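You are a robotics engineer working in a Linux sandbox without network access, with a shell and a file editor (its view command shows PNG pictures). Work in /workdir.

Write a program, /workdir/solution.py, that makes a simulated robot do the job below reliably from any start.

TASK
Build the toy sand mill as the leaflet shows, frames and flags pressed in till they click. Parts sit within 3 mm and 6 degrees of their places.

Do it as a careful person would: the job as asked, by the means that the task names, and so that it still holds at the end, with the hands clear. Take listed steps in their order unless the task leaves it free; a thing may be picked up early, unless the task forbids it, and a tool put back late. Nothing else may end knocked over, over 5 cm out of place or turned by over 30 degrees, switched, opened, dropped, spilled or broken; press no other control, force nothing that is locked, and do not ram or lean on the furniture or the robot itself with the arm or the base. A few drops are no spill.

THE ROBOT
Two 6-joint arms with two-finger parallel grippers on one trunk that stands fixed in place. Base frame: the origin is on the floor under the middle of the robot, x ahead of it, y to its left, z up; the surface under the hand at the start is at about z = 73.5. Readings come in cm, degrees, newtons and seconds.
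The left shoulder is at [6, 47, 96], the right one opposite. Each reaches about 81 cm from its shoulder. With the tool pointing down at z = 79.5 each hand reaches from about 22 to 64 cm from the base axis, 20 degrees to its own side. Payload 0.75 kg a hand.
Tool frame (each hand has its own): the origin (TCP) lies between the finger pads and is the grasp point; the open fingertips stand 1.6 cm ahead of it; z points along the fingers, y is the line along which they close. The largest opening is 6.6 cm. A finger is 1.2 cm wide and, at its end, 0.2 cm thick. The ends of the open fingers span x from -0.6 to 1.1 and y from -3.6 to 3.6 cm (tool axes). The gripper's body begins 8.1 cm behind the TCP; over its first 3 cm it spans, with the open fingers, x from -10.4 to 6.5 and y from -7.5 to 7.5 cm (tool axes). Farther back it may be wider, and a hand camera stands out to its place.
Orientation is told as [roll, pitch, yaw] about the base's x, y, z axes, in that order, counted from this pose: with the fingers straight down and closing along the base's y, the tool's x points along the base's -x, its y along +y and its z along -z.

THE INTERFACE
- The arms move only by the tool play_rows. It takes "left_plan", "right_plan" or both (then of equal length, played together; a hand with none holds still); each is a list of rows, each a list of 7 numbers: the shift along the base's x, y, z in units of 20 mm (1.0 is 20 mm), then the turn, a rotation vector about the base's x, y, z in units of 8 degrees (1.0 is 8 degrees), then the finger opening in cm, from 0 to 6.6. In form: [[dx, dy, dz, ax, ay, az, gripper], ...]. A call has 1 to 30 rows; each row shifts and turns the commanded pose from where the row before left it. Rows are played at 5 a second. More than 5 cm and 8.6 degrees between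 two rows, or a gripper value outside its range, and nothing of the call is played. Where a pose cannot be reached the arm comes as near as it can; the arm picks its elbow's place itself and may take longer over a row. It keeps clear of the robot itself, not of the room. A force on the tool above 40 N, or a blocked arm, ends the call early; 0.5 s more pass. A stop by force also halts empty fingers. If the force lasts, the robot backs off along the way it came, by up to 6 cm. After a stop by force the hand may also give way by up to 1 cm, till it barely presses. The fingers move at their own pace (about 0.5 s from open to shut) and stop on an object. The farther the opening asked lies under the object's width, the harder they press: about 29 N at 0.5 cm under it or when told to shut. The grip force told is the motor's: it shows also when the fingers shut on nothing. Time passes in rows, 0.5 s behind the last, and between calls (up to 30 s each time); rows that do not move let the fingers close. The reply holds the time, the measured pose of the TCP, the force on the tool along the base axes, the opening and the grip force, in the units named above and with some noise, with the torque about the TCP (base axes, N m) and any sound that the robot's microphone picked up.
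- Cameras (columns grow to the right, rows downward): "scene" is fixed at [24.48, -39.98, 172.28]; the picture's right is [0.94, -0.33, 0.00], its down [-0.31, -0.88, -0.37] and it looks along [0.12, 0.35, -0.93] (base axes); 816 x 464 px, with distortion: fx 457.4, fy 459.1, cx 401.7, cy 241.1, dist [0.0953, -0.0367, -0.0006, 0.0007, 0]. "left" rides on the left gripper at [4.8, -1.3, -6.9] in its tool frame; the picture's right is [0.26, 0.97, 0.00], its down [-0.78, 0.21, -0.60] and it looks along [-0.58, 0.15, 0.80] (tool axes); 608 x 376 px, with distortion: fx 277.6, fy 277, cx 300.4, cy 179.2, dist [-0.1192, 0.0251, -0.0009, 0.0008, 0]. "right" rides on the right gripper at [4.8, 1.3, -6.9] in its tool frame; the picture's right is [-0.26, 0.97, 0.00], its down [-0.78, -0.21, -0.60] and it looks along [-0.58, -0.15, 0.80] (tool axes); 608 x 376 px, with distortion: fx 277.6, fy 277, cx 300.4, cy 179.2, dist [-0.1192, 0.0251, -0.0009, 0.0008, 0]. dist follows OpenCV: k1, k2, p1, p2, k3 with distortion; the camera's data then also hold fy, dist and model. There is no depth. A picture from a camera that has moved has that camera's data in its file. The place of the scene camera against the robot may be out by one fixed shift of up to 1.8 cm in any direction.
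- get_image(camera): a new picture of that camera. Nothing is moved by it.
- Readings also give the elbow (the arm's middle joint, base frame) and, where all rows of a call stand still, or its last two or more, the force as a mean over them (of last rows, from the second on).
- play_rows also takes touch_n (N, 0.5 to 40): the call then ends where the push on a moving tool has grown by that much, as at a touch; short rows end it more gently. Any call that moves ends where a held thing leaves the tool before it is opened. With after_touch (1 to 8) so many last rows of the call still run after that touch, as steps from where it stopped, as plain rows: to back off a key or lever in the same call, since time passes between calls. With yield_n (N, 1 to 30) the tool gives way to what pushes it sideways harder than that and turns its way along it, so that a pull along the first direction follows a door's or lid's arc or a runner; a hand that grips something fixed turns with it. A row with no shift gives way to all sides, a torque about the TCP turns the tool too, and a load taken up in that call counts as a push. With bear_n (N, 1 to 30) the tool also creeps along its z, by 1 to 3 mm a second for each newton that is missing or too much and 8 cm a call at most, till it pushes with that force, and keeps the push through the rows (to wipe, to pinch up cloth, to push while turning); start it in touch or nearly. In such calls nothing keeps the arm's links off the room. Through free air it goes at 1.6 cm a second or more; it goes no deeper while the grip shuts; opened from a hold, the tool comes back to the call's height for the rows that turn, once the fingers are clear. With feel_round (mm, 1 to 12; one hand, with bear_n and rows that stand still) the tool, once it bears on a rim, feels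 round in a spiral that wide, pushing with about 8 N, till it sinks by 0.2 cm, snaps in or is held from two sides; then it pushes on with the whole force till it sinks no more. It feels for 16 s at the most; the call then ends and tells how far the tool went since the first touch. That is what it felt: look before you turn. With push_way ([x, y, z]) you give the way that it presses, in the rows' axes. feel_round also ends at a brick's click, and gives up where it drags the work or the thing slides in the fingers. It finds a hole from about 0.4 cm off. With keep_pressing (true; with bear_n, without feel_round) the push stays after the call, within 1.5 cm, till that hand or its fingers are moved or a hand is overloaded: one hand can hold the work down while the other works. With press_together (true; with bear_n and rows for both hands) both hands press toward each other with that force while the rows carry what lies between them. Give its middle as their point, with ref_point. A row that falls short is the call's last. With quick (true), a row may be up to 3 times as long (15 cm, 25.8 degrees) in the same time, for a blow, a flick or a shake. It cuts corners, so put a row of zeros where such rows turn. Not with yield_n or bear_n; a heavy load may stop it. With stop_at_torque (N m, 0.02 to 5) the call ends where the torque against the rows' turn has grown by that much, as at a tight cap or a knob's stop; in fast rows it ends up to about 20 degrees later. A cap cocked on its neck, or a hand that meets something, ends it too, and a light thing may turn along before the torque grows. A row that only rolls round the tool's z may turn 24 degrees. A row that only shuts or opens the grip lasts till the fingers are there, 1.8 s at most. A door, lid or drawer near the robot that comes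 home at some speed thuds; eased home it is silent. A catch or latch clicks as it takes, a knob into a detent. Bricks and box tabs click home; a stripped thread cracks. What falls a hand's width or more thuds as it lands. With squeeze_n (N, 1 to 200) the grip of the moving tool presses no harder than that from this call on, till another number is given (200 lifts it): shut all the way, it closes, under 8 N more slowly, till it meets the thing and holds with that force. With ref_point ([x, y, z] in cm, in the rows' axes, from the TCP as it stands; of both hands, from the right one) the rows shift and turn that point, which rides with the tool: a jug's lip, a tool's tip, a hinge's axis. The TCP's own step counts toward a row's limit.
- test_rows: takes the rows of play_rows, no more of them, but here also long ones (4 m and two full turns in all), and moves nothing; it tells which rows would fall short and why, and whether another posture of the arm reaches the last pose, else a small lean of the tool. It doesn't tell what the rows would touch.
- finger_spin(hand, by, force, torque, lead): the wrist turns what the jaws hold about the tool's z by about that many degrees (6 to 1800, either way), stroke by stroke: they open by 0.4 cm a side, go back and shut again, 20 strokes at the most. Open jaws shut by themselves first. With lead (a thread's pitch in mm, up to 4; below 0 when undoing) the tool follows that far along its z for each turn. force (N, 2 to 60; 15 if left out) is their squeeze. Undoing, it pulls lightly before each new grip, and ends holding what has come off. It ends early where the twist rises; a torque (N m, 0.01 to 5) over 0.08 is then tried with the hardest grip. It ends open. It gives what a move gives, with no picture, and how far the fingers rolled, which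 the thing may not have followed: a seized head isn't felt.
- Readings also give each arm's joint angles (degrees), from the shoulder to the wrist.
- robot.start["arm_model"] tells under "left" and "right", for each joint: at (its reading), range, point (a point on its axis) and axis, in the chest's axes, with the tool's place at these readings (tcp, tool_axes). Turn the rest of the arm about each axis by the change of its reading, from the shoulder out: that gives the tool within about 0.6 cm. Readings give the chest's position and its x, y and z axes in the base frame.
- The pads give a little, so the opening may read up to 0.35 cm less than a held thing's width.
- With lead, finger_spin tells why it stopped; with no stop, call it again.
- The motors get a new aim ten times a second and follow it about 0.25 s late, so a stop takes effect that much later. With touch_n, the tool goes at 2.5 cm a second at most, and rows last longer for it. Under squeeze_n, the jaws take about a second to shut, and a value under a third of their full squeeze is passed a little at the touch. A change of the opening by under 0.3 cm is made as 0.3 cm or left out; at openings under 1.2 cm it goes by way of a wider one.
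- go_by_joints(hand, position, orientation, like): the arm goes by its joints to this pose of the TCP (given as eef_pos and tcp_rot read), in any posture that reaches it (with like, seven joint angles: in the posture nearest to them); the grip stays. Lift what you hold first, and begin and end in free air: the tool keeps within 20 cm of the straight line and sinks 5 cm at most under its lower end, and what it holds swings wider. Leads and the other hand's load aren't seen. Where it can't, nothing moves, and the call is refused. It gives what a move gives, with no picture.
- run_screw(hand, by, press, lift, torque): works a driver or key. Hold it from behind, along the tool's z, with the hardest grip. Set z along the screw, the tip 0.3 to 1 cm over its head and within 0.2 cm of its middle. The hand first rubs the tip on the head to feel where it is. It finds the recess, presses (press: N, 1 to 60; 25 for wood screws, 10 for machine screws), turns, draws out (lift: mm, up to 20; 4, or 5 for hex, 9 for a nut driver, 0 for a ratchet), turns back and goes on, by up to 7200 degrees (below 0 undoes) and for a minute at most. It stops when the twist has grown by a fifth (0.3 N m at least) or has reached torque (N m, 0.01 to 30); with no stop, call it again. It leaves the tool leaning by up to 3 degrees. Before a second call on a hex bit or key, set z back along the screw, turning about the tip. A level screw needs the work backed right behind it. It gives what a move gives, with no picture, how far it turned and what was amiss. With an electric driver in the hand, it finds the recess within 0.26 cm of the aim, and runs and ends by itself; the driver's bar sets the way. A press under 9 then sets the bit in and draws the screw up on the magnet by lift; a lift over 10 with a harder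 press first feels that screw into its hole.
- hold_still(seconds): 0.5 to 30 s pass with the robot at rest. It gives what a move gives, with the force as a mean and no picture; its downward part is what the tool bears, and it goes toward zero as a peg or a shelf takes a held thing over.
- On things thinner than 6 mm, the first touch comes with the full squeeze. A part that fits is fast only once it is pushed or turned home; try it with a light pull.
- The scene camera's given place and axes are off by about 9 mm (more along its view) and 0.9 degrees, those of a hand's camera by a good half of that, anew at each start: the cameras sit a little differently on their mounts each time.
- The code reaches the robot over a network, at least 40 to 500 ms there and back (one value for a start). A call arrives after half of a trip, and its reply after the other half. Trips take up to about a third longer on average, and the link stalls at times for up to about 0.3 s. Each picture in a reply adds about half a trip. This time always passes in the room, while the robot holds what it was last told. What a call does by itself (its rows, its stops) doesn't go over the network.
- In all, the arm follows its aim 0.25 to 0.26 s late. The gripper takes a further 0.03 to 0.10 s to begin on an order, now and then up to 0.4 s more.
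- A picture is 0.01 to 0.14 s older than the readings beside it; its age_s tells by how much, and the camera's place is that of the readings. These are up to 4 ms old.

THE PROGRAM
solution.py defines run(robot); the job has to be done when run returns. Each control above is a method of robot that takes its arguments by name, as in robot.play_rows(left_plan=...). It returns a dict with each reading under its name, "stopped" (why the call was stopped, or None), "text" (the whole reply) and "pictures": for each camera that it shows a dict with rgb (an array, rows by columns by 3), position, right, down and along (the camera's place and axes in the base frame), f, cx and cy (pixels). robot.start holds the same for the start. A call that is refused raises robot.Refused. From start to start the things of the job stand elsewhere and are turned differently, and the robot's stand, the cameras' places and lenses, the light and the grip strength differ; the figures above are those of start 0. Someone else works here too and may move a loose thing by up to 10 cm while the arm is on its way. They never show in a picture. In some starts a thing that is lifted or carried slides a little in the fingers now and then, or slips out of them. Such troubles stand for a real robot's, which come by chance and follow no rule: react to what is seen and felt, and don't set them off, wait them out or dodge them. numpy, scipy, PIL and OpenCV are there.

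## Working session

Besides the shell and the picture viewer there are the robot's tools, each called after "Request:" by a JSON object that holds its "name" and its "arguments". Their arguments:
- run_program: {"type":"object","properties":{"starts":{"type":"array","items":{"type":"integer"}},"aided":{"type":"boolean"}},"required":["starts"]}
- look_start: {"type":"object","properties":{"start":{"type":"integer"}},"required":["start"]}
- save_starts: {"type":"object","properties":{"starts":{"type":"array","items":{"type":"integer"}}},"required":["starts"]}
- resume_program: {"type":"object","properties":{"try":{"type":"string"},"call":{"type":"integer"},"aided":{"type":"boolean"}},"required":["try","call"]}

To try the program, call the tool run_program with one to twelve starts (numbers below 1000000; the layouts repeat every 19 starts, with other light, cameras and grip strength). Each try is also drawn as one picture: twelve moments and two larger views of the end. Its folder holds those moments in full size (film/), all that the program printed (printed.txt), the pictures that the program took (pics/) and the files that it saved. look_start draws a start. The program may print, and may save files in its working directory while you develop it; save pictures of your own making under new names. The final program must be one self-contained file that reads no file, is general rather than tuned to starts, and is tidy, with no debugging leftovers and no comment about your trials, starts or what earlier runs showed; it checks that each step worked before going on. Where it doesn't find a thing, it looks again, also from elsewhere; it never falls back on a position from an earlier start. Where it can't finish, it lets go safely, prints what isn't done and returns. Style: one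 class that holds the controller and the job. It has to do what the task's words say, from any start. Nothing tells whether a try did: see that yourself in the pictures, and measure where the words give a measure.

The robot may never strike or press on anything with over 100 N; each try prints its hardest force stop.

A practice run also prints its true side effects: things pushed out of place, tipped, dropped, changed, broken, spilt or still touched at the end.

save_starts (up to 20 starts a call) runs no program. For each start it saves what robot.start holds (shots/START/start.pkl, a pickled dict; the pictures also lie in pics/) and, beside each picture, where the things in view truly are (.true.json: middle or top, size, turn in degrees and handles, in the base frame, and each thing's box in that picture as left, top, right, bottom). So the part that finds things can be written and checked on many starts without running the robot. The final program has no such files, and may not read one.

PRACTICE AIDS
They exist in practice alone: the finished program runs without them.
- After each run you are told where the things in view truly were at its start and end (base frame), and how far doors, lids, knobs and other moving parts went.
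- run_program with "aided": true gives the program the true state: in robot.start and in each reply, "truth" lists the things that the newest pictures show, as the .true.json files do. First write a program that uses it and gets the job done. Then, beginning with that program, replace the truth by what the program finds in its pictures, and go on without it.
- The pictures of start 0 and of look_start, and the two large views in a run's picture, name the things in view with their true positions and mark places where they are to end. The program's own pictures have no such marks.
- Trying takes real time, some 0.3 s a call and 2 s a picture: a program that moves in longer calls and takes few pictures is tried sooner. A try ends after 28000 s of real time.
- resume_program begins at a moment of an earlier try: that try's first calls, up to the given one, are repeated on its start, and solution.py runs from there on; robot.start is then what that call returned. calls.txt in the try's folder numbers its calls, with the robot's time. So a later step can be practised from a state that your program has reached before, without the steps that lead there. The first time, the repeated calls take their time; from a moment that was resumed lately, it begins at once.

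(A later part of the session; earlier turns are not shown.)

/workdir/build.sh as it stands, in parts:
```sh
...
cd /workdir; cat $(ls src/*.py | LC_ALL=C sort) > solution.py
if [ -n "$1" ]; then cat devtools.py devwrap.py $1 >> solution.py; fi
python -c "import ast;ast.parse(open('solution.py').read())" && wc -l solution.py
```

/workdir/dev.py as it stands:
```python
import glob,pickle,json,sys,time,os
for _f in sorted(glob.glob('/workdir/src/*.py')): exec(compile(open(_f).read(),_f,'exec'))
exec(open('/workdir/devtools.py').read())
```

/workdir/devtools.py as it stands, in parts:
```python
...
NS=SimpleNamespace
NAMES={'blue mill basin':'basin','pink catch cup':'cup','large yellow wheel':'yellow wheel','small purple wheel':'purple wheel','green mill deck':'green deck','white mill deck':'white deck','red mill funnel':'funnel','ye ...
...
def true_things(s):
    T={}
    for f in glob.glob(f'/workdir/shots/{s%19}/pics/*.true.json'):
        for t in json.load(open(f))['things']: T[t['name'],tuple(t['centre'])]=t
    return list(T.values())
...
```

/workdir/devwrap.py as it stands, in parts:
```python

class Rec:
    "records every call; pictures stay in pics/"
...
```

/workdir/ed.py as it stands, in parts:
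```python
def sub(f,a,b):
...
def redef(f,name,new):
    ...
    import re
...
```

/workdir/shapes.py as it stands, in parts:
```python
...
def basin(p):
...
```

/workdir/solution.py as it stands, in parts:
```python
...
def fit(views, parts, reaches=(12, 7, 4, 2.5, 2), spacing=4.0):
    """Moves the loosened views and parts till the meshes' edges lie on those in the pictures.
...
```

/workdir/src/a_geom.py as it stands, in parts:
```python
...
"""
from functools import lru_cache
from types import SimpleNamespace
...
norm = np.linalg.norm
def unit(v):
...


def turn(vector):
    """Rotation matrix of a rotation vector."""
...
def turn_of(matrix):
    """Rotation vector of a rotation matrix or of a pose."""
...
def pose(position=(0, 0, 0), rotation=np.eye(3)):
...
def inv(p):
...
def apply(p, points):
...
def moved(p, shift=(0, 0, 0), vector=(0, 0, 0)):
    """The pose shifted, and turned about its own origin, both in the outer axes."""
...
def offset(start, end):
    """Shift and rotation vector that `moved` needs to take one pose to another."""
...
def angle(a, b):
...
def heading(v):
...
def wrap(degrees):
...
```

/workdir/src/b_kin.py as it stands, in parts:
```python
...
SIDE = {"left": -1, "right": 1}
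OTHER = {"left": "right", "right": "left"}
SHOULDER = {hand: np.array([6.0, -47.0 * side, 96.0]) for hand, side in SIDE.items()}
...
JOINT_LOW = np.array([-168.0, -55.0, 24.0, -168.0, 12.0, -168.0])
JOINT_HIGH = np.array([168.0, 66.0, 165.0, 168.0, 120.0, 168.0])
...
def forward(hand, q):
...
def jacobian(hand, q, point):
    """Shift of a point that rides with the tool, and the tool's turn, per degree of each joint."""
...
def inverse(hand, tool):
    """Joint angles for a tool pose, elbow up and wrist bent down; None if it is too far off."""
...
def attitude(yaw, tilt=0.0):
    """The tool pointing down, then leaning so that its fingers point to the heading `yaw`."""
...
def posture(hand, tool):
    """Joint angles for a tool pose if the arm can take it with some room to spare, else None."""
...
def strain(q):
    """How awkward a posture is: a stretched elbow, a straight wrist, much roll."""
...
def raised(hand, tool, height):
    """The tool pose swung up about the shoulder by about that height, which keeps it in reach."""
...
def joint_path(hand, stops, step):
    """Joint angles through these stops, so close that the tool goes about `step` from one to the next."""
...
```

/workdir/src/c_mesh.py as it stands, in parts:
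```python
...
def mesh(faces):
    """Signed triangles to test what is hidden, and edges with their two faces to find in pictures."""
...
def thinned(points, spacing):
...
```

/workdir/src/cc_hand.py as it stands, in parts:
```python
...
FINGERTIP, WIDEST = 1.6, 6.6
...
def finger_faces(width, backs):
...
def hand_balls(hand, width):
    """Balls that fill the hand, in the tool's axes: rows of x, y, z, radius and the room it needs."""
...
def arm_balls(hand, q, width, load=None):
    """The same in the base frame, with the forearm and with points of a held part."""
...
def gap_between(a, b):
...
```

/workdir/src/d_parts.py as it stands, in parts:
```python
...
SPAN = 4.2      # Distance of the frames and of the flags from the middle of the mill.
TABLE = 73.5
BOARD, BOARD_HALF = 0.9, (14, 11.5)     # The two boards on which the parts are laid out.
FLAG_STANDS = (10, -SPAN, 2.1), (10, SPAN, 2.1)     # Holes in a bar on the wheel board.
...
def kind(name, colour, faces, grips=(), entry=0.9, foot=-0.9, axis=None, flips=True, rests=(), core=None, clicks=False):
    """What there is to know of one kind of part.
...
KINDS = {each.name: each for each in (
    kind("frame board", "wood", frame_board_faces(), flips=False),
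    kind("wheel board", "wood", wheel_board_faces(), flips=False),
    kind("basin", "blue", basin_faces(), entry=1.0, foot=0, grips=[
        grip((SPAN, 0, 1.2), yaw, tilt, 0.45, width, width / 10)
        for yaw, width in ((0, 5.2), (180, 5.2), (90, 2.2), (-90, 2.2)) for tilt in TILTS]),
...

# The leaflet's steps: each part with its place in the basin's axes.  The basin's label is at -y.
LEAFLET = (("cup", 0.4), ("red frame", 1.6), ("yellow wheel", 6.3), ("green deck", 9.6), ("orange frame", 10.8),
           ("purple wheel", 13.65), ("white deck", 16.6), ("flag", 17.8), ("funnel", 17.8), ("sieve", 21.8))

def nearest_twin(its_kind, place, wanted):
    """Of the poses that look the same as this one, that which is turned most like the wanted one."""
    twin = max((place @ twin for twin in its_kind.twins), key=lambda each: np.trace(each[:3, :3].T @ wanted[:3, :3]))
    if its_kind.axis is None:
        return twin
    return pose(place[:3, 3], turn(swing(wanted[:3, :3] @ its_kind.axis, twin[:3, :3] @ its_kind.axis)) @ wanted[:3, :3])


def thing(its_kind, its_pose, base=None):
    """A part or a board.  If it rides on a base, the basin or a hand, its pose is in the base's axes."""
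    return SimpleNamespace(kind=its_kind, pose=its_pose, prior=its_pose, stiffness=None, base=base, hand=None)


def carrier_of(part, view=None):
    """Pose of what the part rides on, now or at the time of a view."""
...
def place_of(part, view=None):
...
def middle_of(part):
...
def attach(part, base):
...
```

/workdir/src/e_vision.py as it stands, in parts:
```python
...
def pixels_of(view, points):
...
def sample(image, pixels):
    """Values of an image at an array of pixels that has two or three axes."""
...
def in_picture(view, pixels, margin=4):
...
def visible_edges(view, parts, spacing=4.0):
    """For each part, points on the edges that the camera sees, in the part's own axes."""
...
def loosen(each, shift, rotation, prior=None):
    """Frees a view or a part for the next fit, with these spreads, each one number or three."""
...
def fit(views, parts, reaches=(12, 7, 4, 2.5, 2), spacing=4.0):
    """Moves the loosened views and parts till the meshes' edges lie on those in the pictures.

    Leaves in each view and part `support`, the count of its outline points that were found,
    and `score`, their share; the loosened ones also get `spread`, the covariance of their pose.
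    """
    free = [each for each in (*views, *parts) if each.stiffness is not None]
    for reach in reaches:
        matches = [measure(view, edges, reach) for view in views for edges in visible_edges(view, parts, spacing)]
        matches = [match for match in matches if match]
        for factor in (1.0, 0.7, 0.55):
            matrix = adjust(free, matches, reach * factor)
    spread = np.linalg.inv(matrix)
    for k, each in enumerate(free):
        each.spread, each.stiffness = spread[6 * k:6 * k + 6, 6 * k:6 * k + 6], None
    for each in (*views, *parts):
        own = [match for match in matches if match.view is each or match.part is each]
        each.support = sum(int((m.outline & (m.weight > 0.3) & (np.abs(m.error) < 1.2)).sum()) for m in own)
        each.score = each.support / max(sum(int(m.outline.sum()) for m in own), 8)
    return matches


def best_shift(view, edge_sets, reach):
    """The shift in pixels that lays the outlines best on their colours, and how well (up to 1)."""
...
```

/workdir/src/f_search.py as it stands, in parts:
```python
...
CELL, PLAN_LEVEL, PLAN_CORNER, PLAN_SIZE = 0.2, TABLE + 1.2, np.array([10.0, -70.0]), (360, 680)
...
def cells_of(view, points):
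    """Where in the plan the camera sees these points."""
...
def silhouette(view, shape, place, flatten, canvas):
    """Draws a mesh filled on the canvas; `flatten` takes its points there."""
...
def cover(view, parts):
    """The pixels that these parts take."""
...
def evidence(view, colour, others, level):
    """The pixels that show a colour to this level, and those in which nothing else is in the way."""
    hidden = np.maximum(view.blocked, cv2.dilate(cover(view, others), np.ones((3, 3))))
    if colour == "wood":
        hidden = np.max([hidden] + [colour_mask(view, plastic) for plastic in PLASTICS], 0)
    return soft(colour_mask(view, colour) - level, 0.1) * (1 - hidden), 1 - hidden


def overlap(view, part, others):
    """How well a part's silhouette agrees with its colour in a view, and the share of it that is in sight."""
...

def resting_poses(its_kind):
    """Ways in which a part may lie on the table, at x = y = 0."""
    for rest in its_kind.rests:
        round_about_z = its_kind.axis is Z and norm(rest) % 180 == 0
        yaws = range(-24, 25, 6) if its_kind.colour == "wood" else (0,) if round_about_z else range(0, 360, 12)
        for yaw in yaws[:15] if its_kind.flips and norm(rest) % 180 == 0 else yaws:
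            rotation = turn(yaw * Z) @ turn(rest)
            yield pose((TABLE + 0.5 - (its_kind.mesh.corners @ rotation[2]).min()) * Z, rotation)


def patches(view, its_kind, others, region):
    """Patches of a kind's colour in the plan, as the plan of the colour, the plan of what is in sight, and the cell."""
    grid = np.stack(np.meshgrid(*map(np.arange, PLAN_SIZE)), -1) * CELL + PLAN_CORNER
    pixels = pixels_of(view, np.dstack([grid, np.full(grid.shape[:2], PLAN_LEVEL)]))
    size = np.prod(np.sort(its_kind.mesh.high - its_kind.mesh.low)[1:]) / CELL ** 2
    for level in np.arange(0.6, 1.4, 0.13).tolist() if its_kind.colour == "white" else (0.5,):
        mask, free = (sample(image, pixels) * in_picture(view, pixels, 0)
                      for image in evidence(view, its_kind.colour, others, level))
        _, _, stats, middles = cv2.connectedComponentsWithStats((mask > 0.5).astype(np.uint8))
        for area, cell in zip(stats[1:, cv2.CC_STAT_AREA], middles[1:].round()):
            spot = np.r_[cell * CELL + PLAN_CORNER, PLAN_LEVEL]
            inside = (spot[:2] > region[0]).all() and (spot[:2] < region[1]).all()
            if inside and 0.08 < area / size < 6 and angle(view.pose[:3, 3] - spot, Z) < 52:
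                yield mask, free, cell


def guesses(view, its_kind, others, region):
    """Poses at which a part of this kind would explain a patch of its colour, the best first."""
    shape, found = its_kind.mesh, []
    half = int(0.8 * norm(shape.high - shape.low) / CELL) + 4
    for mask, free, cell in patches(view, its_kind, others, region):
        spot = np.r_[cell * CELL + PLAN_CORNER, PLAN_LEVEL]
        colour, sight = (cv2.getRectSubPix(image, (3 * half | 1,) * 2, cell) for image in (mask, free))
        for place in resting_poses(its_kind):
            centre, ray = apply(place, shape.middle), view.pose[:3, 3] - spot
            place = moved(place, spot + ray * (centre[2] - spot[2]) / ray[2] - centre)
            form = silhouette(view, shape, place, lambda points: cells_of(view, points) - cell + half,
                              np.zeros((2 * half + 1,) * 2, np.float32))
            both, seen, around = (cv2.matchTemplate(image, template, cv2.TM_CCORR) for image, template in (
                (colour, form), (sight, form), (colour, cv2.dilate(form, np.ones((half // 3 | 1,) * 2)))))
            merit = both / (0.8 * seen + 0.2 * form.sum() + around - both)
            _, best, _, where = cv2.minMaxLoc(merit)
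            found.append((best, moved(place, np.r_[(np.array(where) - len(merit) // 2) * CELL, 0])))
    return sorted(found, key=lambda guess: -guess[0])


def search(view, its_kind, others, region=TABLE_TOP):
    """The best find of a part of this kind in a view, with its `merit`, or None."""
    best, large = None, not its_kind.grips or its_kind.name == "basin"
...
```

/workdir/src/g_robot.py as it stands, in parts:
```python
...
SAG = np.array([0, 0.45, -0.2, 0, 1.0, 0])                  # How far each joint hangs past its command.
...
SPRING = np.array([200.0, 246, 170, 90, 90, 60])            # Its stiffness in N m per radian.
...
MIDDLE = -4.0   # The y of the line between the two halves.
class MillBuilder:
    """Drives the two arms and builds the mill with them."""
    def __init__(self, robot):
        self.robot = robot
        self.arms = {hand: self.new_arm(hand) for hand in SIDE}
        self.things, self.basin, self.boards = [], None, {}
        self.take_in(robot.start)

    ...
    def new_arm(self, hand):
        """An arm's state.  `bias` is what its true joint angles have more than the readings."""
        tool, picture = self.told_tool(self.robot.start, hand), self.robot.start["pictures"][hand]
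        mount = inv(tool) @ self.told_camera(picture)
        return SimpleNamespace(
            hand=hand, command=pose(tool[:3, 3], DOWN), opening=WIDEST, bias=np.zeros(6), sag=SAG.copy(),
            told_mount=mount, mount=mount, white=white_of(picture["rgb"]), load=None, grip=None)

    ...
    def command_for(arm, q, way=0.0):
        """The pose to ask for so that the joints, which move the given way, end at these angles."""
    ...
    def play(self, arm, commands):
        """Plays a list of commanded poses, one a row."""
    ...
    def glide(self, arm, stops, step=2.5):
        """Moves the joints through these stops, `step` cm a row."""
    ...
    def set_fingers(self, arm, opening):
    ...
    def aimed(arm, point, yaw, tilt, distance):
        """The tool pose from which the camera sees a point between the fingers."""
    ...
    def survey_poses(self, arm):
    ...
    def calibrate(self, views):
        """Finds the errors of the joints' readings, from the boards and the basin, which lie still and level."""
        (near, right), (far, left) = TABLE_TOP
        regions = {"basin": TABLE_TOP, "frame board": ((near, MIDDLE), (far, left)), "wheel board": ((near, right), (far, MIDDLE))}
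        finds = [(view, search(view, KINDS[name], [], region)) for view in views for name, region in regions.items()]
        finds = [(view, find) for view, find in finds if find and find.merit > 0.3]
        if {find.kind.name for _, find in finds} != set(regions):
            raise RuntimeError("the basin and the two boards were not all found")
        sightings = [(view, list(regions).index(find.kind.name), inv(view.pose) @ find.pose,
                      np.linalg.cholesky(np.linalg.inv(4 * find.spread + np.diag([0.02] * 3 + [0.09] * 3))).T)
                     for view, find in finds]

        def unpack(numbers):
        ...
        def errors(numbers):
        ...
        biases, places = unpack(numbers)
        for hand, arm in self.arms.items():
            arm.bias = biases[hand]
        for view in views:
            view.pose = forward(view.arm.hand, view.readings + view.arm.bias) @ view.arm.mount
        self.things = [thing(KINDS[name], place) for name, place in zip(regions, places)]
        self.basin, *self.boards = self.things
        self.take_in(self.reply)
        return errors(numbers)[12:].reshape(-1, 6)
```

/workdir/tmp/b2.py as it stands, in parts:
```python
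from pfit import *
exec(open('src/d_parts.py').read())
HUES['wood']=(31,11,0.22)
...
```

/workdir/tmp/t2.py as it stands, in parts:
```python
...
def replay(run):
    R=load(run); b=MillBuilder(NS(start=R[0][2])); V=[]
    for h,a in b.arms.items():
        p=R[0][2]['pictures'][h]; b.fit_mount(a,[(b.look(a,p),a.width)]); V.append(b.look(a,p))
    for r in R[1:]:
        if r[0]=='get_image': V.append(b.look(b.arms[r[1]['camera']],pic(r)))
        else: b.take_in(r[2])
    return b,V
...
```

```bash
cd /workdir && python - <<'E'
from ed import *
sub('a_geom','from functools','from copy import copy\nfrom functools')
sub('e_vision','''        each.support = sum(int((m.outline & (m.weight > 0.3) & (np.abs(m.error) < 1.2)).sum()) for m in own)
        each.score = each.support / max(sum(int(m.outline.sum()) for m in own), 8)
    return matches''','''        found = np.concatenate([[]] + [(m.weight > 0.3) & (np.abs(m.error) < 1.2) for m in own])
        outline = np.concatenate([[]] + [m.outline for m in own])
        each.support = found @ outline
        each.score, each.detail = np.array([each.support, (found - 0.3) @ (1 - outline)]) / max(outline.sum(), 8)''')
sub('e_vision','''    Leaves in each view and part `support`, the count of its outline points that were found,
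    and `score`, their share; the loosened ones also get `spread`, the covariance of their pose.''','''    Leaves in each view and part `support`, the count of its outline points that were found, `score`,
    their share, and `detail`, a like measure for the inner edges.  The loosened ones also get
    `spread`, the covariance of their pose.''')
sub('f_search','''    hidden = np.maximum(view.blocked, cv2.dilate(cover(view, others), np.ones((3, 3))))''','''    alike = cover(view, [other for other in others if other.kind.colour == colour])
    hidden = np.maximum(view.blocked, cv2.dilate(alike, np.ones((5, 5))))''')
redef('f_search','resting_poses','''
def resting_poses(its_kind):
    """Ways in which a part may lie at x = y = 0, each with the number of its rest."""
    for number, rest in enumerate(its_kind.rests):
        level = norm(rest) % 180 == 0
        yaws = range(0, 180 if level and its_kind.flips else 360, 360 if level and its_kind.axis is Z else 12)
        for yaw in range(-24, 25, 6) if its_kind.colour == "wood" else yaws:
            rotation = turn(yaw * Z) @ turn(rest)
            yield number, pose((TABLE + 0.7 - (its_kind.mesh.corners @ rotation[2]).min()) * Z, rotation)
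''')
sub('f_search','''    for level in np.arange(0.6, 1.4, 0.13).tolist() if its_kind.colour == "white" else (0.5,):''','''    white = its_kind.colour == "white"
    least, most = (0.4 * size, 1.8 * size) if white else (0.08 * size, 6 * size)
    for level in np.arange(0.6, 1.4, 0.13).tolist() if white else (0.5,):''')
sub('f_search','0.08 < area / size < 6','least < area < most')
sub('f_search','for place in resting_poses','for rest, place in resting_poses')
sub('f_search','''            found.append((best, moved(place, np.r_[(np.array(where) - len(merit) // 2) * CELL, 0])))
    return sorted(found, key=lambda guess: -guess[0])''','''            place = moved(place, np.r_[(np.array(where) - len(merit) // 2) * CELL, 0])
            yield SimpleNamespace(merit=best, pose=place, rest=rest, view=view)''')
sub('f_search','''a patch of its colour, the best first."""
    shape, found = its_kind.mesh, []''','''a patch of its colour."""
    shape = its_kind.mesh''')
redef('f_search','search','''
def refine(part, views, others, reaches=(10, 6, 4, 3, 2)):
    """Fits a part that lies still to several views, as the last of them has it, and leaves its `merit`."""
    views = [copy(view) for view in views]
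    for view in views[:-1]:
        loosen(view, 0.12, 0.35)
    loosen(part, 1.0, 10)
    fit(views, [part], reaches, 2.5 if part.kind.grips else 5.0)
    agreement, in_sight = np.array([overlap(view, part, others) for view in views]).T
    part.merit = part.score * (agreement @ in_sight) / max(in_sight.sum(), 0.8)


def search(views, its_kind, others, region=TABLE_TOP):
    """The best find of a part of this kind in these views, or None."""
    tried, finds = [], []
    options = [guess for view in views for guess in guesses(view, its_kind, others, region)]
    options.sort(key=lambda guess: -guess.merit)
    for guess in options:
        if guess.merit < max(0.35, options[0].merit - 0.25):
            break
        rivals = [misfit(its_kind, guess.pose, other.pose) for other in tried if other.rest == guess.rest]
        if len(rivals) > 2 or any(shift < 1.5 and rotation < 20 for shift, rotation in rivals):
            continue
        tried.append(guess)
        part = thing(its_kind, guess.pose)
        refine(part, [guess.view], others, (24, 16) * (its_kind.colour in ("wood", "blue")) + (10, 6, 4, 3, 2))
        sights = sorted(((overlap(view, part, others)[1], k) for k, view in enumerate(views) if view is not guess.view))
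        more = [views[k] for in_sight, k in sights[-3:] if in_sight > 0.5]
        if more:
            refine(part, more + [guess.view], others)
        finds.append((part.merit * (1 + 0.3 * part.detail) * (1.0 if guess.rest else 1.1), part))
    return max(finds, key=lambda find: find[0], default=(0, None))[1]
''')
sub('d_parts','def thing(','''def misfit(its_kind, place, wanted):
    """How far, in cm and degrees, the middle of a part is from where it is wanted."""
    twin, middle = nearest_twin(its_kind, place, wanted), pose(its_kind.mesh.middle)
    return norm(offset(twin @ middle, wanted @ middle).reshape(2, 3), axis=1)


def thing(''')
sub('g_robot','search(view, KINDS[name], [], region)','search([view], KINDS[name], [], region)')
E
cat > tmp/t4.py <<'E'
from t2 import *
for run in sys.argv[1:]:
    s=int(run.split('start')[1]); b,V=replay(run); t0=time.time(); r=b.calibrate(V); T=true_things(s); g=0
    tr=lambda p:min((t for t in T if NAMES[t['name']]==p.kind.name),key=lambda t:norm(middle_of(p)-t['centre']))
    err=lambda p:(middle_of(p)-tr(p)['centre']-g).round(1)
    print(s,len(r),r.std(0),[err(p) for p in b.things],'%.0fs'%(time.time()-t0)); g=err(b.basin); t0=time.time()
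    for n,_ in LEAFLET:
      for k in range(1+KINDS[n].clicks):
        p=search(V,KINDS[n],b.things); b.things.append(p)
        print(' ',n[:8],'m%.2f d%.2f e%.1f t%.0f'%(p.merit,p.detail,norm(err(p)),0 if 'wheel' in n else angle(p.pose[:3,2],Z)-tr(p)['tilt']),end=' |')
    print('%.0fs'%(time.time()-t0)); print('   false:',[(n[:8],round(float(p.merit),2)) for n,_ in LEAFLET if (p:=search(V,KINDS[n],b.things))])
E
cat > par.sh <<'E'
#!/bin/bash
# par.sh script args...: runs the script on each arg, two at a time
export OMP_NUM_THREADS=1 OPENBLAS_NUM_THREADS=1; s=$1; shift
printf '%s\n' "$@" | xargs -P2 -I{} sh -c "python $s {} > /workdir/tmp/o_{} 2>&1"
for a in "$@"; do cat /workdir/tmp/o_$a; rm /workdir/tmp/o_$a; done
E
chmod +x par.sh; ./par.sh tmp/t4.py 009_start{4,5,9,10,14,15}
```

```text
4 21 [0.62 0.51 0.53 0.57 0.65 0.59] [array([0.8, 0.4, 0. ]), array([0.6, 0.4, 0. ]), array([1.2, 0.4, 0. ])] 16s
  cup m0.51 d0.87 e0.4 t2 |  red fram m0.53 d0.36 e0.2 t0 |  red fram m0.44 d0.40 e0.2 t0 |  yellow w m0.61 d0.45 e0.3 t0 |  green de m0.88 d1.01 e0.4 t0 |  orange f m0.65 d0.24 e0.2 t0 |  orange f m0.60 d0.39 e0.2 t0 |  purple w m0.52 d0.34 e0.2 t0 |  white de m0.59 d0.75 e0.3 t-0 |  flag m0.58 d0.18 e0.4 t1 |  flag m0.65 d0.10 e0.2 t-1 |  funnel m0.49 d0.73 e0.2 t2 |  sieve m0.79 d1.21 e0.4 t0 |99s
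   false: [('cup', 0.01), ('green de', 0.22), ('white de', 0.48), ('flag', 0.07), ('sieve', 0.12)]
5 18 [1.   0.73 0.74 0.55 0.36 0.25] [array([0.4, 0.1, 0. ]), array([0.4, 0.1, 0. ]), array([0.3, 0. , 0. ])] 16s
  cup m0.54 d0.89 e0.3 t1 |  red fram m0.55 d0.30 e0.4 t0 |  red fram m0.42 d0.32 e0.4 t1 |  yellow w m0.70 d0.56 e0.2 t0 |  green de m0.87 d0.84 e0.1 t1 |  orange f m0.56 d0.35 e0.1 t0 |  orange f m0.74 d0.39 e0.1 t1 |  purple w m0.57 d0.39 e0.2 t0 |  white de m0.51 d0.73 e0.0 t2 |  flag m0.68 d0.11 e0.2 t0 |  flag m0.73 d0.13 e0.3 t0 |  funnel m0.85 d0.64 e0.1 t2 |  sieve m0.88 d1.09 e0.2 t-1 |91s
   false: [('cup', 0.14), ('green de', 0.18), ('white de', 0.21), ('flag', 0.11), ('sieve', 0.05)]
9 18 [0.85 0.58 1.   0.61 0.21 0.23] [array([-0.1,  0.3,  0. ]), array([-0.2,  0.1,  0. ]), array([-0.1,  0.3,  0. ])] 14s
  cup m0.55 d0.96 e0.5 t1 |  red fram m0.63 d0.31 e0.1 t1 |  red fram m0.38 d0.40 e0.2 t0 |  yellow w m0.63 d0.46 e0.1 t0 |  green de m0.79 d0.92 e0.4 t0 |  orange f m0.67 d0.37 e0.1 t1 |  orange f m0.67 d0.36 e0.3 t0 |  purple w m0.48 d0.38 e0.2 t0 |  white de m0.56 d0.70 e0.2 t-1 |  flag m0.52 d0.11 e0.2 t2 |  flag m0.43 d0.11 e1.2 t0 |  funnel m0.82 d0.39 e0.4 t0 |  sieve m0.86 d1.05 e0.0 t-1 |87s
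   false: [('cup', 0.01), ('green de', 0.24), ('white de', 0.27), ('flag', 0.12), ('sieve', 0.15)]
10 23 [6.74 0.51 1.83 0.92 0.75 2.42] [array([ 0. , -0.6,  0. ]), array([ 0.3, -0.6,  0. ]), array([-0.2, -0.6,  0. ])] 17s
  cup m0.62 d0.74 e0.7 t3 |  red fram m0.48 d0.28 e0.4 t1 |  red fram m0.40 d0.27 e0.3 t1 |  yellow w m0.66 d0.59 e0.3 t0 |  green de m0.83 d0.92 e0.5 t-0 |  orange f m0.73 d0.30 e0.3 t1 |  orange f m0.70 d0.34 e0.4 t1 |  purple w m0.52 d0.41 e0.2 t0 |  white de m0.24 d-0.05 e57.3 t91 |  flag m0.68 d0.12 e0.4 t1 |  flag m0.67 d0.10 e0.3 t1 |  funnel m0.74 d0.69 e0.5 t0 |  sieve m0.51 d1.04 e0.5 t0 |84s
   false: [('cup', 0.12), ('white de', 0.2)]
14 15 [0.5  0.3  0.51 0.33 0.31 0.24] [array([-0.5, -0.1,  0. ]), array([-0.4, -0. ,  0. ]), array([-0.3, -0. ,  0. ])] 12s
  cup m0.49 d0.85 e0.4 t2 |  red fram m0.55 d0.37 e0.4 t0 |  red fram m0.50 d0.38 e0.3 t0 |  yellow w m0.69 d0.53 e0.4 t0 |  green de m0.85 d0.94 e0.1 t0 |  orange f m0.65 d0.37 e0.2 t0 |  orange f m0.67 d0.36 e0.3 t0 |  purple w m0.56 d0.46 e0.3 t0 |  white de m0.19 d-0.26 e53.9 t34 |  flag m0.69 d0.15 e0.3 t1 |  flag m0.67 d0.17 e0.2 t-0 |  funnel m0.87 d0.69 e0.2 t-0 |  sieve m0.90 d1.20 e0.2 t-0 |86s
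   false: [('cup', 0.04), ('green de', 0.21), ('white de', 0.61), ('flag', 0.1), ('sieve', 0.16)]
15 19 [1.5  0.32 0.8  0.96 0.84 0.48] [array([0.7, 0.1, 0. ]), array([0.6, 0. , 0. ]), array([0.8, 0.2, 0. ])] 15s
  cup m0.52 d0.91 e0.3 t1 |  red fram m0.58 d0.35 e0.1 t1 |  red fram m0.57 d0.30 e0.1 t0 |  yellow w m0.64 d0.53 e0.1 t0 |  green de m0.78 d0.93 e0.2 t1 |  orange f m0.69 d0.45 e0.1 t0 |  orange f m0.80 d0.49 e0.1 t0 |  purple w m0.54 d0.54 e0.2 t0 |  white de m0.22 d-0.34 e28.4 t24 |  flag m0.78 d0.16 e0.1 t1 |  flag m0.72 d0.11 e0.2 t0 |  funnel m0.59 d0.87 e0.1 t0 |  sieve m0.74 d1.28 e0.2 t0 |89s
   false: [('green de', 0.16), ('white de', 0.38), ('flag', 0.1), ('sieve', 0.16)]
```

```bash
cd /workdir && python - <<'E'
from ed import *
redef('f_search','patches','''
def patches(view, its_kind, others, region):
    """Patches of a kind's colour, each as the plan of the colour, the plan of what is in sight, and its cell.

    White is common in the room, so it is tried at many levels, and only patches with a hole count.
    """
    grid = np.stack(np.meshgrid(*(np.arange(2, size, 5) for size in PLAN_SIZE)), -1) * CELL + PLAN_CORNER
    pixels = pixels_of(view, np.dstack([grid, np.full(grid.shape[:2], PLAN_LEVEL)]))
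    pixels = cv2.resize(pixels.astype(np.float32), PLAN_SIZE)
    size = np.prod(np.sort(its_kind.mesh.high - its_kind.mesh.low)[1:]) / CELL ** 2
    white = its_kind.colour == "white"
    least, most = (0.4 * size, 1.8 * size) if white else (0.08 * size, 4 * size)
    for level in np.arange(0.6, 1.4, 0.13).tolist() if white else (0.5,):
        mask, free = (cv2.remap(image, pixels, None, cv2.INTER_LINEAR)
                      for image in evidence(view, its_kind.colour, others, level))
        _, labels, stats, middles = cv2.connectedComponentsWithStats((mask > 0.5).astype(np.uint8))
        areas = stats[:, cv2.CC_STAT_AREA]
        for label in np.flatnonzero((least < areas) & (areas < most)):
            spot = np.r_[middles[label] * CELL + PLAN_CORNER, PLAN_LEVEL]
            if (spot[:2] < region[0]).any() or (spot[:2] > region[1]).any() or angle(view.pose[:3, 3] - spot, Z) > 50:
                continue
            if white:
                contours = cv2.findContours((labels == label).astype(np.uint8), cv2.RETR_LIST, cv2.CHAIN_APPROX_SIMPLE)[0]
                if not any(1 < cv2.contourArea(contour) * CELL ** 2 < 7 for contour in contours):
                    continue
            yield mask, free, middles[label].round()
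''')
E
cat > tmp/t5.py <<'E'
from t2 import *
import cProfile,pstats
def f():
    b,V=replay('009_start14'); b.calibrate(V)
    for n,_ in LEAFLET:
      for k in range(1+KINDS[n].clicks): p=search(V,KINDS[n],b.things); b.things.append(p); print(n,middle_of(p),'%.2f'%p.merit,end='; ')
cProfile.run('f()','/tmp/p'); pstats.Stats('/tmp/p').sort_stats('tottime').print_stats(22)
E
OMP_NUM_THREADS=1 python tmp/t5.py | cut -c1-600 | grep -v '^$'
```

```text
cup [43.99 12.2  74.96] 0.52; red frame [52.57 32.36 79.44] 0.54; red frame [52.83 20.59 79.45] 0.50; yellow wheel [ 31.66 -26.32  78.09] 0.70; green deck [36.88 28.   75.07] 0.85; orange frame [52.68 14.87 78.27] 0.65; orange frame [52.59 26.53 78.35] 0.82; purple wheel [ 40.93 -24.59  77.16] 0.56; white deck [49.39 40.67 74.13] 0.60; flag [ 41.16 -33.4   74.94] 0.69; flag [ 64.08 -22.06  74.05] 0.66; funnel [ 35.84 -46.22  75.43] 0.88; sieve [ 49.96 -41.3   75.28] 0.90; Thu Dec 24 00:55:27 2026    /tmp/p
         9034442 function calls (9034323 primitive calls) in 73.218 seconds
   Ordered by: internal time
   List reduced from 554 to 22 due to restriction <22>
   ncalls  tottime  percall  cumtime  percall filename:lineno(function)
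    28518   36.389    0.001   36.389    0.001 {matchTemplate}
   188619    2.165    0.000    2.165    0.000 {method 'reduce' of 'numpy.ufunc' objects}
    25212    1.899    0.000    2.589    0.000 /workdir/src/e_vision.py:64(project)
    13522    1.839    0.000    1.839    0.000 {dilate}
    14332    1.513    0.000    1.513    0.000 {remap}
   583079    1.508    0.000    1.508    0.000 {fillPoly}
     2154    1.263    0.001    4.102    0.002 /workdir/src/f_search.py:32(evidence)
    12444    1.258    0.000    4.680    0.000 /workdir/src/f_search.py:15(silhouette)
     4014    1.179    0.000    6.551    0.002 /workdir/src/e_vision.py:228(adjust)
     9730    1.053    0.000   48.071    0.005 /workdir/src/f_search.py:89(guesses)
    79811    0.946    0.000    0.977    0.000 /workdir/src/a_geom.py:48(apply)
    78278    0.938    0.000    0.938    0.000 {Rodrigues}
     1846    0.925    0.001    6.793    0.004 /workdir/src/f_search.py:41(overlap)
    18074    0.872    0.000    2.749    0.000 /workdir/src/a_geom.py:33(turn_of)
     6276    0.818    0.000    0.940    0.000 /workdir/src/e_vision.py:115(behind)
     2838    0.615    0.000    4.230    0.001 /workdir/src/e_vision.py:125(visible_edges)
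     7136    0.499    0.000    0.833    0.000 /workdir/src/e_vision.py:9(soft)
```

```bash
cd /workdir && python - <<'E'
from ed import *
redef('f_search','guesses','''
def guesses(view, its_kind, others, region):
    """Poses at which a part of this kind would explain a patch of its colour."""
    shape, half = its_kind.mesh, 22
    cells = max(0.68 * norm(shape.high - shape.low) / CELL / half, 1)     # Of the plan, to one of the template.
    for mask, free, cell in patches(view, its_kind, others, region):
        spot = np.r_[cell * CELL + PLAN_CORNER, PLAN_LEVEL]
        window = np.c_[cells * np.eye(2), cell - 1.5 * half * cells]
        colour, sight = (cv2.warpAffine(image, window, (3 * half + 1,) * 2, flags=cv2.WARP_INVERSE_MAP | cv2.INTER_LINEAR)
                         for image in (mask, free))
        for rest, place in resting_poses(its_kind):
            centre, ray = apply(place, shape.middle), view.pose[:3, 3] - spot
            place = moved(place, spot + ray * (centre[2] - spot[2]) / ray[2] - centre)
            form = silhouette(view, shape, place, lambda points: 3 * ((cells_of(view, points) - cell) / cells + half) + 1,
                              np.zeros((6 * half + 3,) * 2, np.float32))
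            form = cv2.resize(form, (2 * half + 1,) * 2, interpolation=cv2.INTER_AREA)
            both, seen, around = (cv2.matchTemplate(image, template, cv2.TM_CCORR) for image, template in (
                (colour, form), (sight, form), (colour, cv2.dilate(form, np.ones((7, 7))))))
            _, merit, _, where = cv2.minMaxLoc(both / (0.8 * seen + 0.2 * form.sum() + around - both))
            place = moved(place, np.r_[(np.array(where) - half / 2) * cells * CELL, 0])
            yield SimpleNamespace(merit=merit, pose=place, rest=rest, view=view)
''')
sub('d_parts','stiffness=None, base=base, hand=None)','stiffness=None, base=base, hand=None, seat=None)')
s=open('src/d_parts.py').read()
a=s.index("# The leaflet's steps"); b=s.index('def nearest_twin')
s=s[:a]+'''# The leaflet's steps: each part, its height over the basin's bottom, and what it sits on.
# The basin's label is at its -y, and the pennants point to its +x.
LEAFLET = (("cup", 0.4, "basin"), ("red frame", 1.6, "basin"), ("yellow wheel", 6.3, "red frame"),
           ("green deck", 9.6, "red frame"), ("orange frame", 10.8, "green deck"), ("purple wheel", 13.65, "orange frame"),
           ("white deck", 16.6, "orange frame"), ("flag", 17.8, "white deck"), ("funnel", 17.8, "white deck"),
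           ("sieve", 21.8, "funnel"))


def levelled(its_kind, place):
    """The pose of a round part, spun so that one of its cross axes is level."""
    if its_kind.axis is None:
        return place
    axis = place[:3, :3] @ its_kind.axis
    level = unit(np.cross(Z, axis) if abs(axis[2]) < 0.99 else np.cross(axis, X))
    columns = (np.cross(level, axis), level, axis) if its_kind.axis is Z else (axis, level, np.cross(axis, level))
    return pose(place[:3, 3], np.array(columns).T)


'''+s[b:]
open('src/d_parts.py','w').write(s)
sub('g_robot','        return errors(numbers)[12:].reshape(-1, 6)\n','')
sub('g_robot','self.things, self.basin, self.boards = [], None, {}','self.things, self.basin, self.boards = [], None, []')
sub('g_robot',', load=None, grip=None)',')')
redef('g_robot','fit_mount','''
    # ---------------------------------------------------------------------- finding things

    def fit_mount(self, arm, picture):
        """Finds where the camera truly sits on the hand, from the outlines of the fingers."""
        view = self.look(arm, picture)
        view.pose, view.blocked = arm.mount, 0 * view.blocked
        fingers = SimpleNamespace(mesh=mesh(finger_faces(arm.width, (3.4, 0))), colour="black", core=None)
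        loosen(view, 0.5, 0.4)
        fit([view], [thing(fingers, pose())], (30, 20, 12, 7, 5, 3, 2, 2))
        arm.mount = view.pose
''')
sub('tmp/t2.py','b.fit_mount(a,[(b.look(a,p),a.width)])','b.fit_mount(a,p)')
E
cat > src/h_job.py <<'E'

    def survey(self):
        """Looks the table over with both hands and finds every part."""
        views = []
        for hand, arm in self.arms.items():
            self.fit_mount(arm, self.robot.start["pictures"][hand])
            views.append(self.look(arm, self.robot.start["pictures"][hand]))
        for hand, arm in self.arms.items():
            self.park(self.arms[OTHER[hand]])
            for tool in self.survey_poses(arm):
                self.travel(arm, tool)
                views.append(self.look(arm))
        self.calibrate(views)
        self.read_label(views)
        for name, _, _ in LEAFLET:
            for _ in range(1 + KINDS[name].clicks):
                part = search(views[2:], KINDS[name], self.things)
                if convincing(part):
                    self.things.append(part)

    def read_label(self, views):
        """Turns the basin's axes so that its label, which is not blue, is at -y."""
        strip = np.linspace((-2.5, -4.2, 0.4), (2.5, -4.2, 0.4), 12)
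        yellow = np.zeros(2)
        for view in views:
            pixels = pixels_of(view, apply(self.basin.pose, [strip, strip * (1, -1, 1)]))
            colours = sample(view.image, pixels)
            yellow += (in_picture(view, pixels) & (colours[..., 0] - colours[..., 2] > 0.12)).sum(1)
        if yellow[1] > yellow[0]:
            self.basin.pose = self.basin.pose @ self.basin.kind.twins[1]

    def others(self, part):
        return [each for each in self.things if each is not part]

    def group(self, base):
        """A base and all that is set into it."""
        return [each for each in self.things if base is each or base is each.base]

    def vantage(self, arm, point, yaw, distance):
        """A free pose from which the hand sees a point from above, turned about as asked; None if there is none."""
        tree, options = self.obstacles(), []
        for more, tilt, farther in product(range(-180, 180, 15), (-10, 0, 12, 25), (0, 4, 9, 15)):
            tool = self.aimed(arm, point, yaw + more, tilt, distance + farther)
            q = posture(arm.hand, tool)
            if q is not None:
                options.append((strain(q) + abs(more) / 40 + abs(tilt) / 15 + farther / 4, q, tool))
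        options.sort(key=lambda option: option[0])
        return next((tool for _, q, tool in options if self.room(arm_balls(arm.hand, q, WIDEST), tree) > 2), None)

    def find(self, its_kind, near=None):
        """Looks for a part that is not accounted for: around a point first, then all over the table."""
        if near is not None:
            arm = self.arms[min(SIDE, key=lambda hand: norm(near - SHOULDER[hand]))]
            stops = [(each, self.vantage(each, near, heading(near - SHOULDER[each.hand]) + more, 32))
                     for each in (arm, self.arms[OTHER[arm.hand]]) for more in (0, 60, -60)]
        else:
            stops = []
        stops += [(arm, tool) for arm in self.arms.values() for tool in self.survey_poses(arm)]
        views = []
        for arm, tool in stops:
            if tool is None or self.load_of(arm):
                continue
            arm.opening = WIDEST
            self.travel(arm, tool)
            views.append(self.look(arm))
            part = search(views[-3:], its_kind, self.things) if len(views) > 1 else None
            if convincing(part):
                self.things.append(part)
                return part
        raise RuntimeError(f"no {its_kind.name} was found")

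    # ------------------------------------------------------------------------ keeping clear

    def load_of(self, arm):
        return next((part for part in self.things if part.base is arm), None)

    def floor(self, points):
        """Height of the table or of a board under each point."""
        on_board = [(np.abs(apply(inv(board.pose), points)[:, :2]) - BOARD_HALF < 0.15).all(1) for board in self.boards]
        return TABLE + BOARD * np.any(on_board, 0)

    def obstacles(self, without=None, extra=()):
        """Points of all that stands on the table and on the boards, ready to be asked for the nearest."""
        standing = [each for each in self.others(without) if not (each.base and each.base.hand)]
        points = np.vstack([0 * Z] + [apply(place_of(each), each.kind.cloud) for each in (*standing, *extra)])
        return cKDTree(points[np.abs(points[:, 2] - self.floor(points) + 0.4) > 0.65], balanced_tree=False)

    def room(self, balls, tree):
        """The room that a hand has beyond what it needs.  The fingertips may touch the floor."""
        centres, radius, need = balls[:, :3], balls[:, 3], balls[:, 4]
        beside = tree.query(centres, eps=0.1, distance_upper_bound=7.5)[0]
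        return (np.minimum(beside, centres[:, 2] - self.floor(centres) + 0.6) - radius - need).min()

    def route(self, arm, tool):
        """The lowest way to a pose over all that stands between, as joint stops and the balls along it."""
        hand, tree, load = arm.hand, self.obstacles(), self.load_of(arm)
        points = load and apply(load.pose, thinned(load.kind.cloud, 1.2))
        end, best = inverse(hand, tool), None
        if end is None:
            raise RuntimeError(f"the {hand} arm does not reach that far")
        for more in (None, 0, 3, 6, 10, 14, 19, 25):
            top = max(arm.pose[2, 3], tool[2, 3]) + (more or 0)
            stops = [inverse(hand, raised(hand, p, top - p[2, 3])) for p in (arm.pose, tool) if top > p[2, 3] + 0.5]
            stops = [np.clip(q, JOINT_LOW, JOINT_HIGH) for q in stops if more is not None] + [end]
            balls = [arm_balls(hand, q, max(arm.width, arm.opening), points) for q in [arm.q] + joint_path(hand, [arm.q] + stops, 2.5)]
            spare = np.array([self.room(each, tree) for each in balls])
            gone = np.cumsum([0] + [norm(b - a, axis=1).mean() for a, b in zip(balls, balls[1:])])
            need = np.minimum(np.minimum(spare[0] + 0.25 * gone, spare[-1] + 0.25 * (gone[-1] - gone)) - 0.5, 2.0)
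            if not best or (spare - need).min() > best[0] + 0.1:
                best = (spare - need).min(), stops, balls
            if best[0] > -0.1:
                break
        return best[1:]

    def travel(self, arm, tool):
        """Takes a hand to a pose in free air.  The other one makes way if it has to."""
        stops, balls = self.route(arm, tool)
        other = self.arms[OTHER[arm.hand]]
        its_balls = arm_balls(other.hand, other.q, other.width)
        if min(gap_between(each, its_balls) for each in balls) < min(HANDS_APART, gap_between(balls[0], its_balls)) - 1:
            self.glide(other, self.route(other, self.parked(other))[0], 3.5)
        self.glide(arm, stops, 2.2 if self.load_of(arm) else 3.5)
        arm.sag = SAG + np.clip(0.5 * (arm.sag - SAG + arm.q - stops[-1]), -1, 1)

    @staticmethod
    def parked(arm):
        return pose((32, -38 * SIDE[arm.hand], 103), attitude(18 * SIDE[arm.hand]))

    def park(self, arm):
        self.travel(arm, self.parked(arm))

    # ---------------------------------------------------------------------------- fine moves

    def nudge(self, arm, tool, point):
        """One short step toward a pose.  What counts most is a point given in the tool's axes."""
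        here, there = arm.pose @ pose(point), tool @ pose(point)
        weight = np.array([50, 50, 30, 3, 3, 4])
        slope = weight[:, None] * jacobian(arm.hand, arm.q, here[:3, 3])
        way = np.linalg.solve(slope.T @ slope + 2 * np.eye(6), slope.T @ (weight * offset(here, there)))
        wanted = arm.q + way
        self.glide(arm, [wanted], 0.7)
        arm.sag = SAG + np.clip(arm.sag - SAG + 0.5 * (arm.q - wanted), -2, 2)
        return offset(arm.pose @ pose(point), there)

    def settle(self, arm, tool, point, tolerance, tries=5):
        """Steps till the point is within the tolerance sideways."""
        for _ in range(tries):
            error = self.nudge(arm, tool, point)
            if norm(error[:2]) < tolerance and abs(error[2]) < 1.5 * tolerance and norm(error[3:]) < 12 * tolerance:
                break

    def shift(self, arm, by, step=0.2):
        """Shifts the command alone, which keeps the hand straightest."""
        shares = np.linspace(0, 1, int(norm(by) / step) + 2)[1:]
        self.play(arm, [moved(arm.command, share * by) for share in shares])

    def lift(self, arm, by, step=0.5):
        """Moves the hand straight from where it is."""
        count = int(norm(by) / 1.5) + 1
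        stops = [inverse(arm.hand, moved(arm.pose, by * (k + 1) / count)) for k in range(count)]
        if any(q is None or q[2] < JOINT_LOW[2] - 6 for q in stops):
            stops = [inverse(arm.hand, raised(arm.hand, arm.pose, by[2]))]
        self.glide(arm, stops, step)

    def push(self, arm, q, point, force, rows=3):
        """Winds up the soft joints so that, at these angles, a point presses with this force and no other."""
        slope = jacobian(arm.hand, q, point)[:3]
        wind = np.degrees(np.degrees(slope.T @ force) / 100 / SPRING)
        start, end = inverse(arm.hand, arm.command), inverse(arm.hand, self.command_for(arm, q + wind, wind))
        self.play(arm, [forward(arm.hand, each) for each in np.linspace(start, end, rows + 1)[1:]])

    # ------------------------------------------------------------------------------ planning

    @staticmethod
    def site(its_kind, its_pose, base=None, supports=(), side=0):
        """A place for a part, in the axes of its base, with the way in as shifts from it.

        From `side` (+1 or -1 along y) the way leads in level, under a pennant.
        """
        way = [(0, 0, 2.2), (0, 0, 0.9)] if not side else [(1, 3.2 * side, 5), (1, 3.2 * side, 0.5), (0.7, 1.6 * side, 0.4)]
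        return SimpleNamespace(pose=its_pose, base=base, supports=supports, way=np.array(way) + its_kind.entry * Z)

    @staticmethod
    def site_pose(site):
        """Where a site is now, following the parts on which it lies."""
        shifts = [offset(site.pose, each.pose @ inv(each.seat) @ site.pose) for each in site.supports if each.kind.axis is None]
        shifts += [np.r_[apply(each.pose, apply(inv(each.seat), site.pose[:3, 3])) - site.pose[:3, 3], 0 * Z]
                   for each in site.supports if each.kind.axis is Z]
        return carrier_of(site) @ moved(site.pose, *np.mean(shifts or [np.zeros(6)], 0).reshape(2, 3))

    def above_floor(self, hand, tool, width):
        """The tool pose raised so that the fingertips just touch the floor, if they were below it."""
        balls = hand_balls(hand, round(width, 1))
        tips = apply(tool, balls[balls[:, 2] > 1.4, :3])
        return moved(tool, np.clip((self.floor(tips) + 0.08 - tips[:, 2]).max(), 0, 0.4) * Z)

    def holds(self, part, place, shifts):
        """For each hand and grip that can hold the part in this place and at these shifts: cost and tool pose."""
        place = levelled(part.kind, place)
        tree, found = self.obstacles(part, [thing(part.kind, place)]), {}
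        around = self.obstacles(part)
        for hand, (number, each) in product(SIDE, enumerate(part.kind.grips)):
            width, options = min(each.width + SLACK, WIDEST), []
            for twin in part.kind.twins:
                tool = place @ twin @ each.tool
                if tool[2, 2] < -0.42 and abs(tool[2, 1]) < 0.65 and norm(tool[:3, 3] - SHOULDER[hand]) < 78:
                    tool = self.above_floor(hand, tool, width)
                    joints = [posture(hand, moved(tool, shift)) for shift in (0 * Z, *shifts)]
                    cost = max(map(strain, joints)) + 2 * (1 + tool[2, 2]) + 12 * tool[2, 1] ** 2 + each.cost / 2
                    options.append((cost, tool, joints))
            best = np.inf
            for cost, tool, joints in sorted(options, key=lambda option: option[0]):
                if cost >= best:
                    break
                spare = self.room(arm_balls(hand, joints[0], width), tree)
                for q in joints[1:] if spare > -0.2 else ():
                    spare = min(spare, self.room(arm_balls(hand, q, each.width), around))
                cost += 14 * max(0.4 - spare, 0) ** 2
                if spare > -0.2 and cost < best:
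                    best, found[hand, number] = cost, SimpleNamespace(cost=cost, tool=tool)
        return found

    def site_holds(self, part, site):
        return self.holds(part, self.site_pose(site), site.way[:2] @ carrier_of(site)[:3, :3].T)

    @staticmethod
    def link(here, there):
        """The cheapest hold that two places have in common, and its cost."""
        return min(((here[key].cost + there[key].cost, key) for key in here if key in there), default=(np.inf, None))

    def stopovers(self, part):
        """Places where a part can be put down to be taken anew: for a flag its stands, then free spots of a board."""
        its_kind, tree = part.kind, self.obstacles(part)
        if its_kind.name == "flag":
            board = self.boards[1]
            stands = [stand for stand in FLAG_STANDS if tree.query(apply(board.pose, stand + 1.5 * Z))[0] > 1.3]
            yield [self.site(its_kind, pose(stand, turn(yaw * Z)), board) for stand in stands for yaw in range(0, 360, 60)]
        board = min(self.boards, key=lambda each: norm(middle_of(each) - middle_of(part)))
        spots = apply(board.pose, [(x, y, 2) for x in range(-9, 10) for y in range(-7, 8)])
        spot = spots[tree.query(spots)[0].argmax()]
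        places = [place for _, place in resting_poses(its_kind, 45)]
        yield [self.site(its_kind, moved(place, np.r_[(spot - apply(place, its_kind.mesh.middle))[:2], BOARD]))
               for place in places]

    def plan(self, part, sites):
        """The next move of a part toward one of these sites: the arm, the grip, the tool pose and the site."""
        here = self.holds(part, place_of(part), [(part.kind.entry + 1.5) * Z])
        ends = [SimpleNamespace(site=site, holds=self.site_holds(part, site), cost=0.0) for site in sites]

        def cheapest(start):
            return min(((self.link(start, end.holds)[0] + end.cost, k) for k, end in enumerate(ends)))

        for batch in self.stopovers(part) if part is not self.basin else ():
            if cheapest(here)[0] < 14 + 16 * (len(ends) > len(sites)):
                break
            stops = [SimpleNamespace(site=site, holds=self.site_holds(part, site), cost=np.inf) for site in batch]
            ends += stops
            for stop in stops * 2:
                stop.cost = min(stop.cost, cheapest(stop.holds)[0] + 4)
        cost, best = cheapest(here)
        if cost == np.inf:
            raise RuntimeError(f"the {part.kind.name} cannot be taken to its place from where it lies")
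        hand, number = key = self.link(here, ends[best].holds)[1]
        return self.arms[hand], part.kind.grips[number], here[key].tool, ends[best].site

    # ------------------------------------------------------------------------------- picking

    def check_lying(self, part, views):
        """Fits a loose part to new views of it."""
        view = views[-1]
        if len(views) == 1:
            shift, _ = best_shift(view, visible_edges(view, [part]), 20)
            depth = apply(inv(view.pose), middle_of(part))[2]
            part.pose = moved(part.pose, view.pose[:3, :2] @ (shift / view.focal * depth))
        refine(part, views, self.others(part))
        if part.merit < 0.3:
            raise LookupError(f"the {part.kind.name} is not where it was")

    def pick(self, part, sites):
        """Takes a part up.  Returns the arm and the site that the grip was chosen for."""
        attach(part, None)
        arm, hold, tool, site = self.plan(part, sites)
        planned, arm.opening = part.pose, WIDEST
        yaw = heading(tool[:, 1]) - 90
        outward = heading(middle_of(part) - SHOULDER[arm.hand])
        self.travel(arm, self.vantage(arm, middle_of(part), yaw + 30 * np.sign(wrap(outward - yaw)), 19))
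        views = [self.look(arm)]
        self.check_lying(part, views)
        relative = inv(planned) @ tool

        def grasp():
            return self.above_floor(arm.hand, nearest_twin(part.kind, part.pose, planned) @ relative, arm.opening)

        arm.opening = min(hold.width + 3, WIDEST)
        self.travel(arm, raised(arm.hand, grasp(), 4.5))
        views.append(self.look(arm))
        self.check_lying(part, views)
        arm.opening = min(hold.width + SLACK, WIDEST)
        tip = FINGERTIP * Z
        self.settle(arm, raised(arm.hand, grasp(), 3.6 if part.kind.name.endswith("frame") else 2.0), tip, 0.2)
        self.nudge(arm, moved(grasp(), 0.8 * Z), tip)
        self.settle(arm, grasp(), tip, 0.12, 3)
        self.set_fingers(arm, hold.width + 0.3)
        arm.opening = 0.0
        self.play(arm, [self.command_for(arm, arm.q)] * 3)
        if not hold.width - 0.42 < arm.width < hold.width + 0.4:
            raise LookupError(f"the fingers did not close on the {part.kind.name}")
        out = part.pose[:3, 2] if part.pose[2, 2] > 0.98 and part.kind.axis is not X else Z
        attach(part, arm)
        arm.hold = hold
        self.lift(arm, (part.kind.entry + 1.5) * out)
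        self.check_held(arm, part, self.look(arm))
        return arm, site

    def check_held(self, arm, part, view):
        """Finds how the part sits in the fingers."""
        if arm.width < arm.hold.width - 0.42:
            raise LookupError(f"the {part.kind.name} slipped out of the fingers")
        loosen(part, (0.4, 0.15, 0.4), 8)
        fit([view], [part], (16, 10, 6, 4, 3, 2))

    # ------------------------------------------------------------------------------- placing

    def post(self, helper, point, worker, tools):
        """A pose from which the other hand sees the work from the side, clear of the working hand."""
        tree, options = self.obstacles(), []
        busy = np.vstack([arm_balls(worker.hand, inverse(worker.hand, tool), worker.width) for tool in tools])
        own = heading(point - (tools[0] @ worker.mount)[:3, 3])
        for yaw, tilt, distance in product(range(0, 360, 15), (20, 30, 40), (21, 25, 29, 34)):
            tool = self.aimed(helper, point, yaw, tilt, distance)
            q = posture(helper.hand, tool)
            if q is not None:
                cost = strain(q) + 2 * np.cos(np.radians(yaw - own)) ** 2 + distance / 5 - tilt / 20
                options.append((cost + norm(q - helper.q) / 150, q, tool))
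        for _, q, tool in sorted(options, key=lambda option: option[0]):
            balls = arm_balls(helper.hand, q, WIDEST)
            if gap_between(balls, busy) > HANDS_APART and self.room(balls, tree) > 2:
                return tool
        return None

    def sight(self, arm, helper, part, base):
        """Fits a part, and the base with all that is in it, to a view from each hand."""
        views = [self.look(each) for each in (helper, arm) if each]
        if helper:
            side = views[0]
            side.tools[arm.hand] = moved(arm.pose, *offset(arm.pose, side.tools[arm.hand]).reshape(2, 3) / 2)
            loosen(side, 0.3, 0.7)
        group = [each for each in self.group(base) if each is not part]
        level = pose((*base.pose[:2, 3], TABLE), turn(heading(base.pose[:, 0]) * Z))
        for each in group:
            if each.seat is not None:
                loosen(each, (0.08, 0.08, 0.04), 0.7, nearest_twin(each.kind, each.seat, each.pose))
        loosen(base, (0.5, 0.5, 0.25), (0.6, 0.6, 4), level)
        loosen(part, 0.3, 5)
        fit(views, group + [part], (12, 7, 4, 3, 2, 1.5), 3.0)
        if base.score < 0.3:
            raise LookupError(f"the {base.kind.name} is not where it was")

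    def place(self, arm, part, site):
        """Sets the held part into a site, presses it home, lets go and looks whether it sits."""
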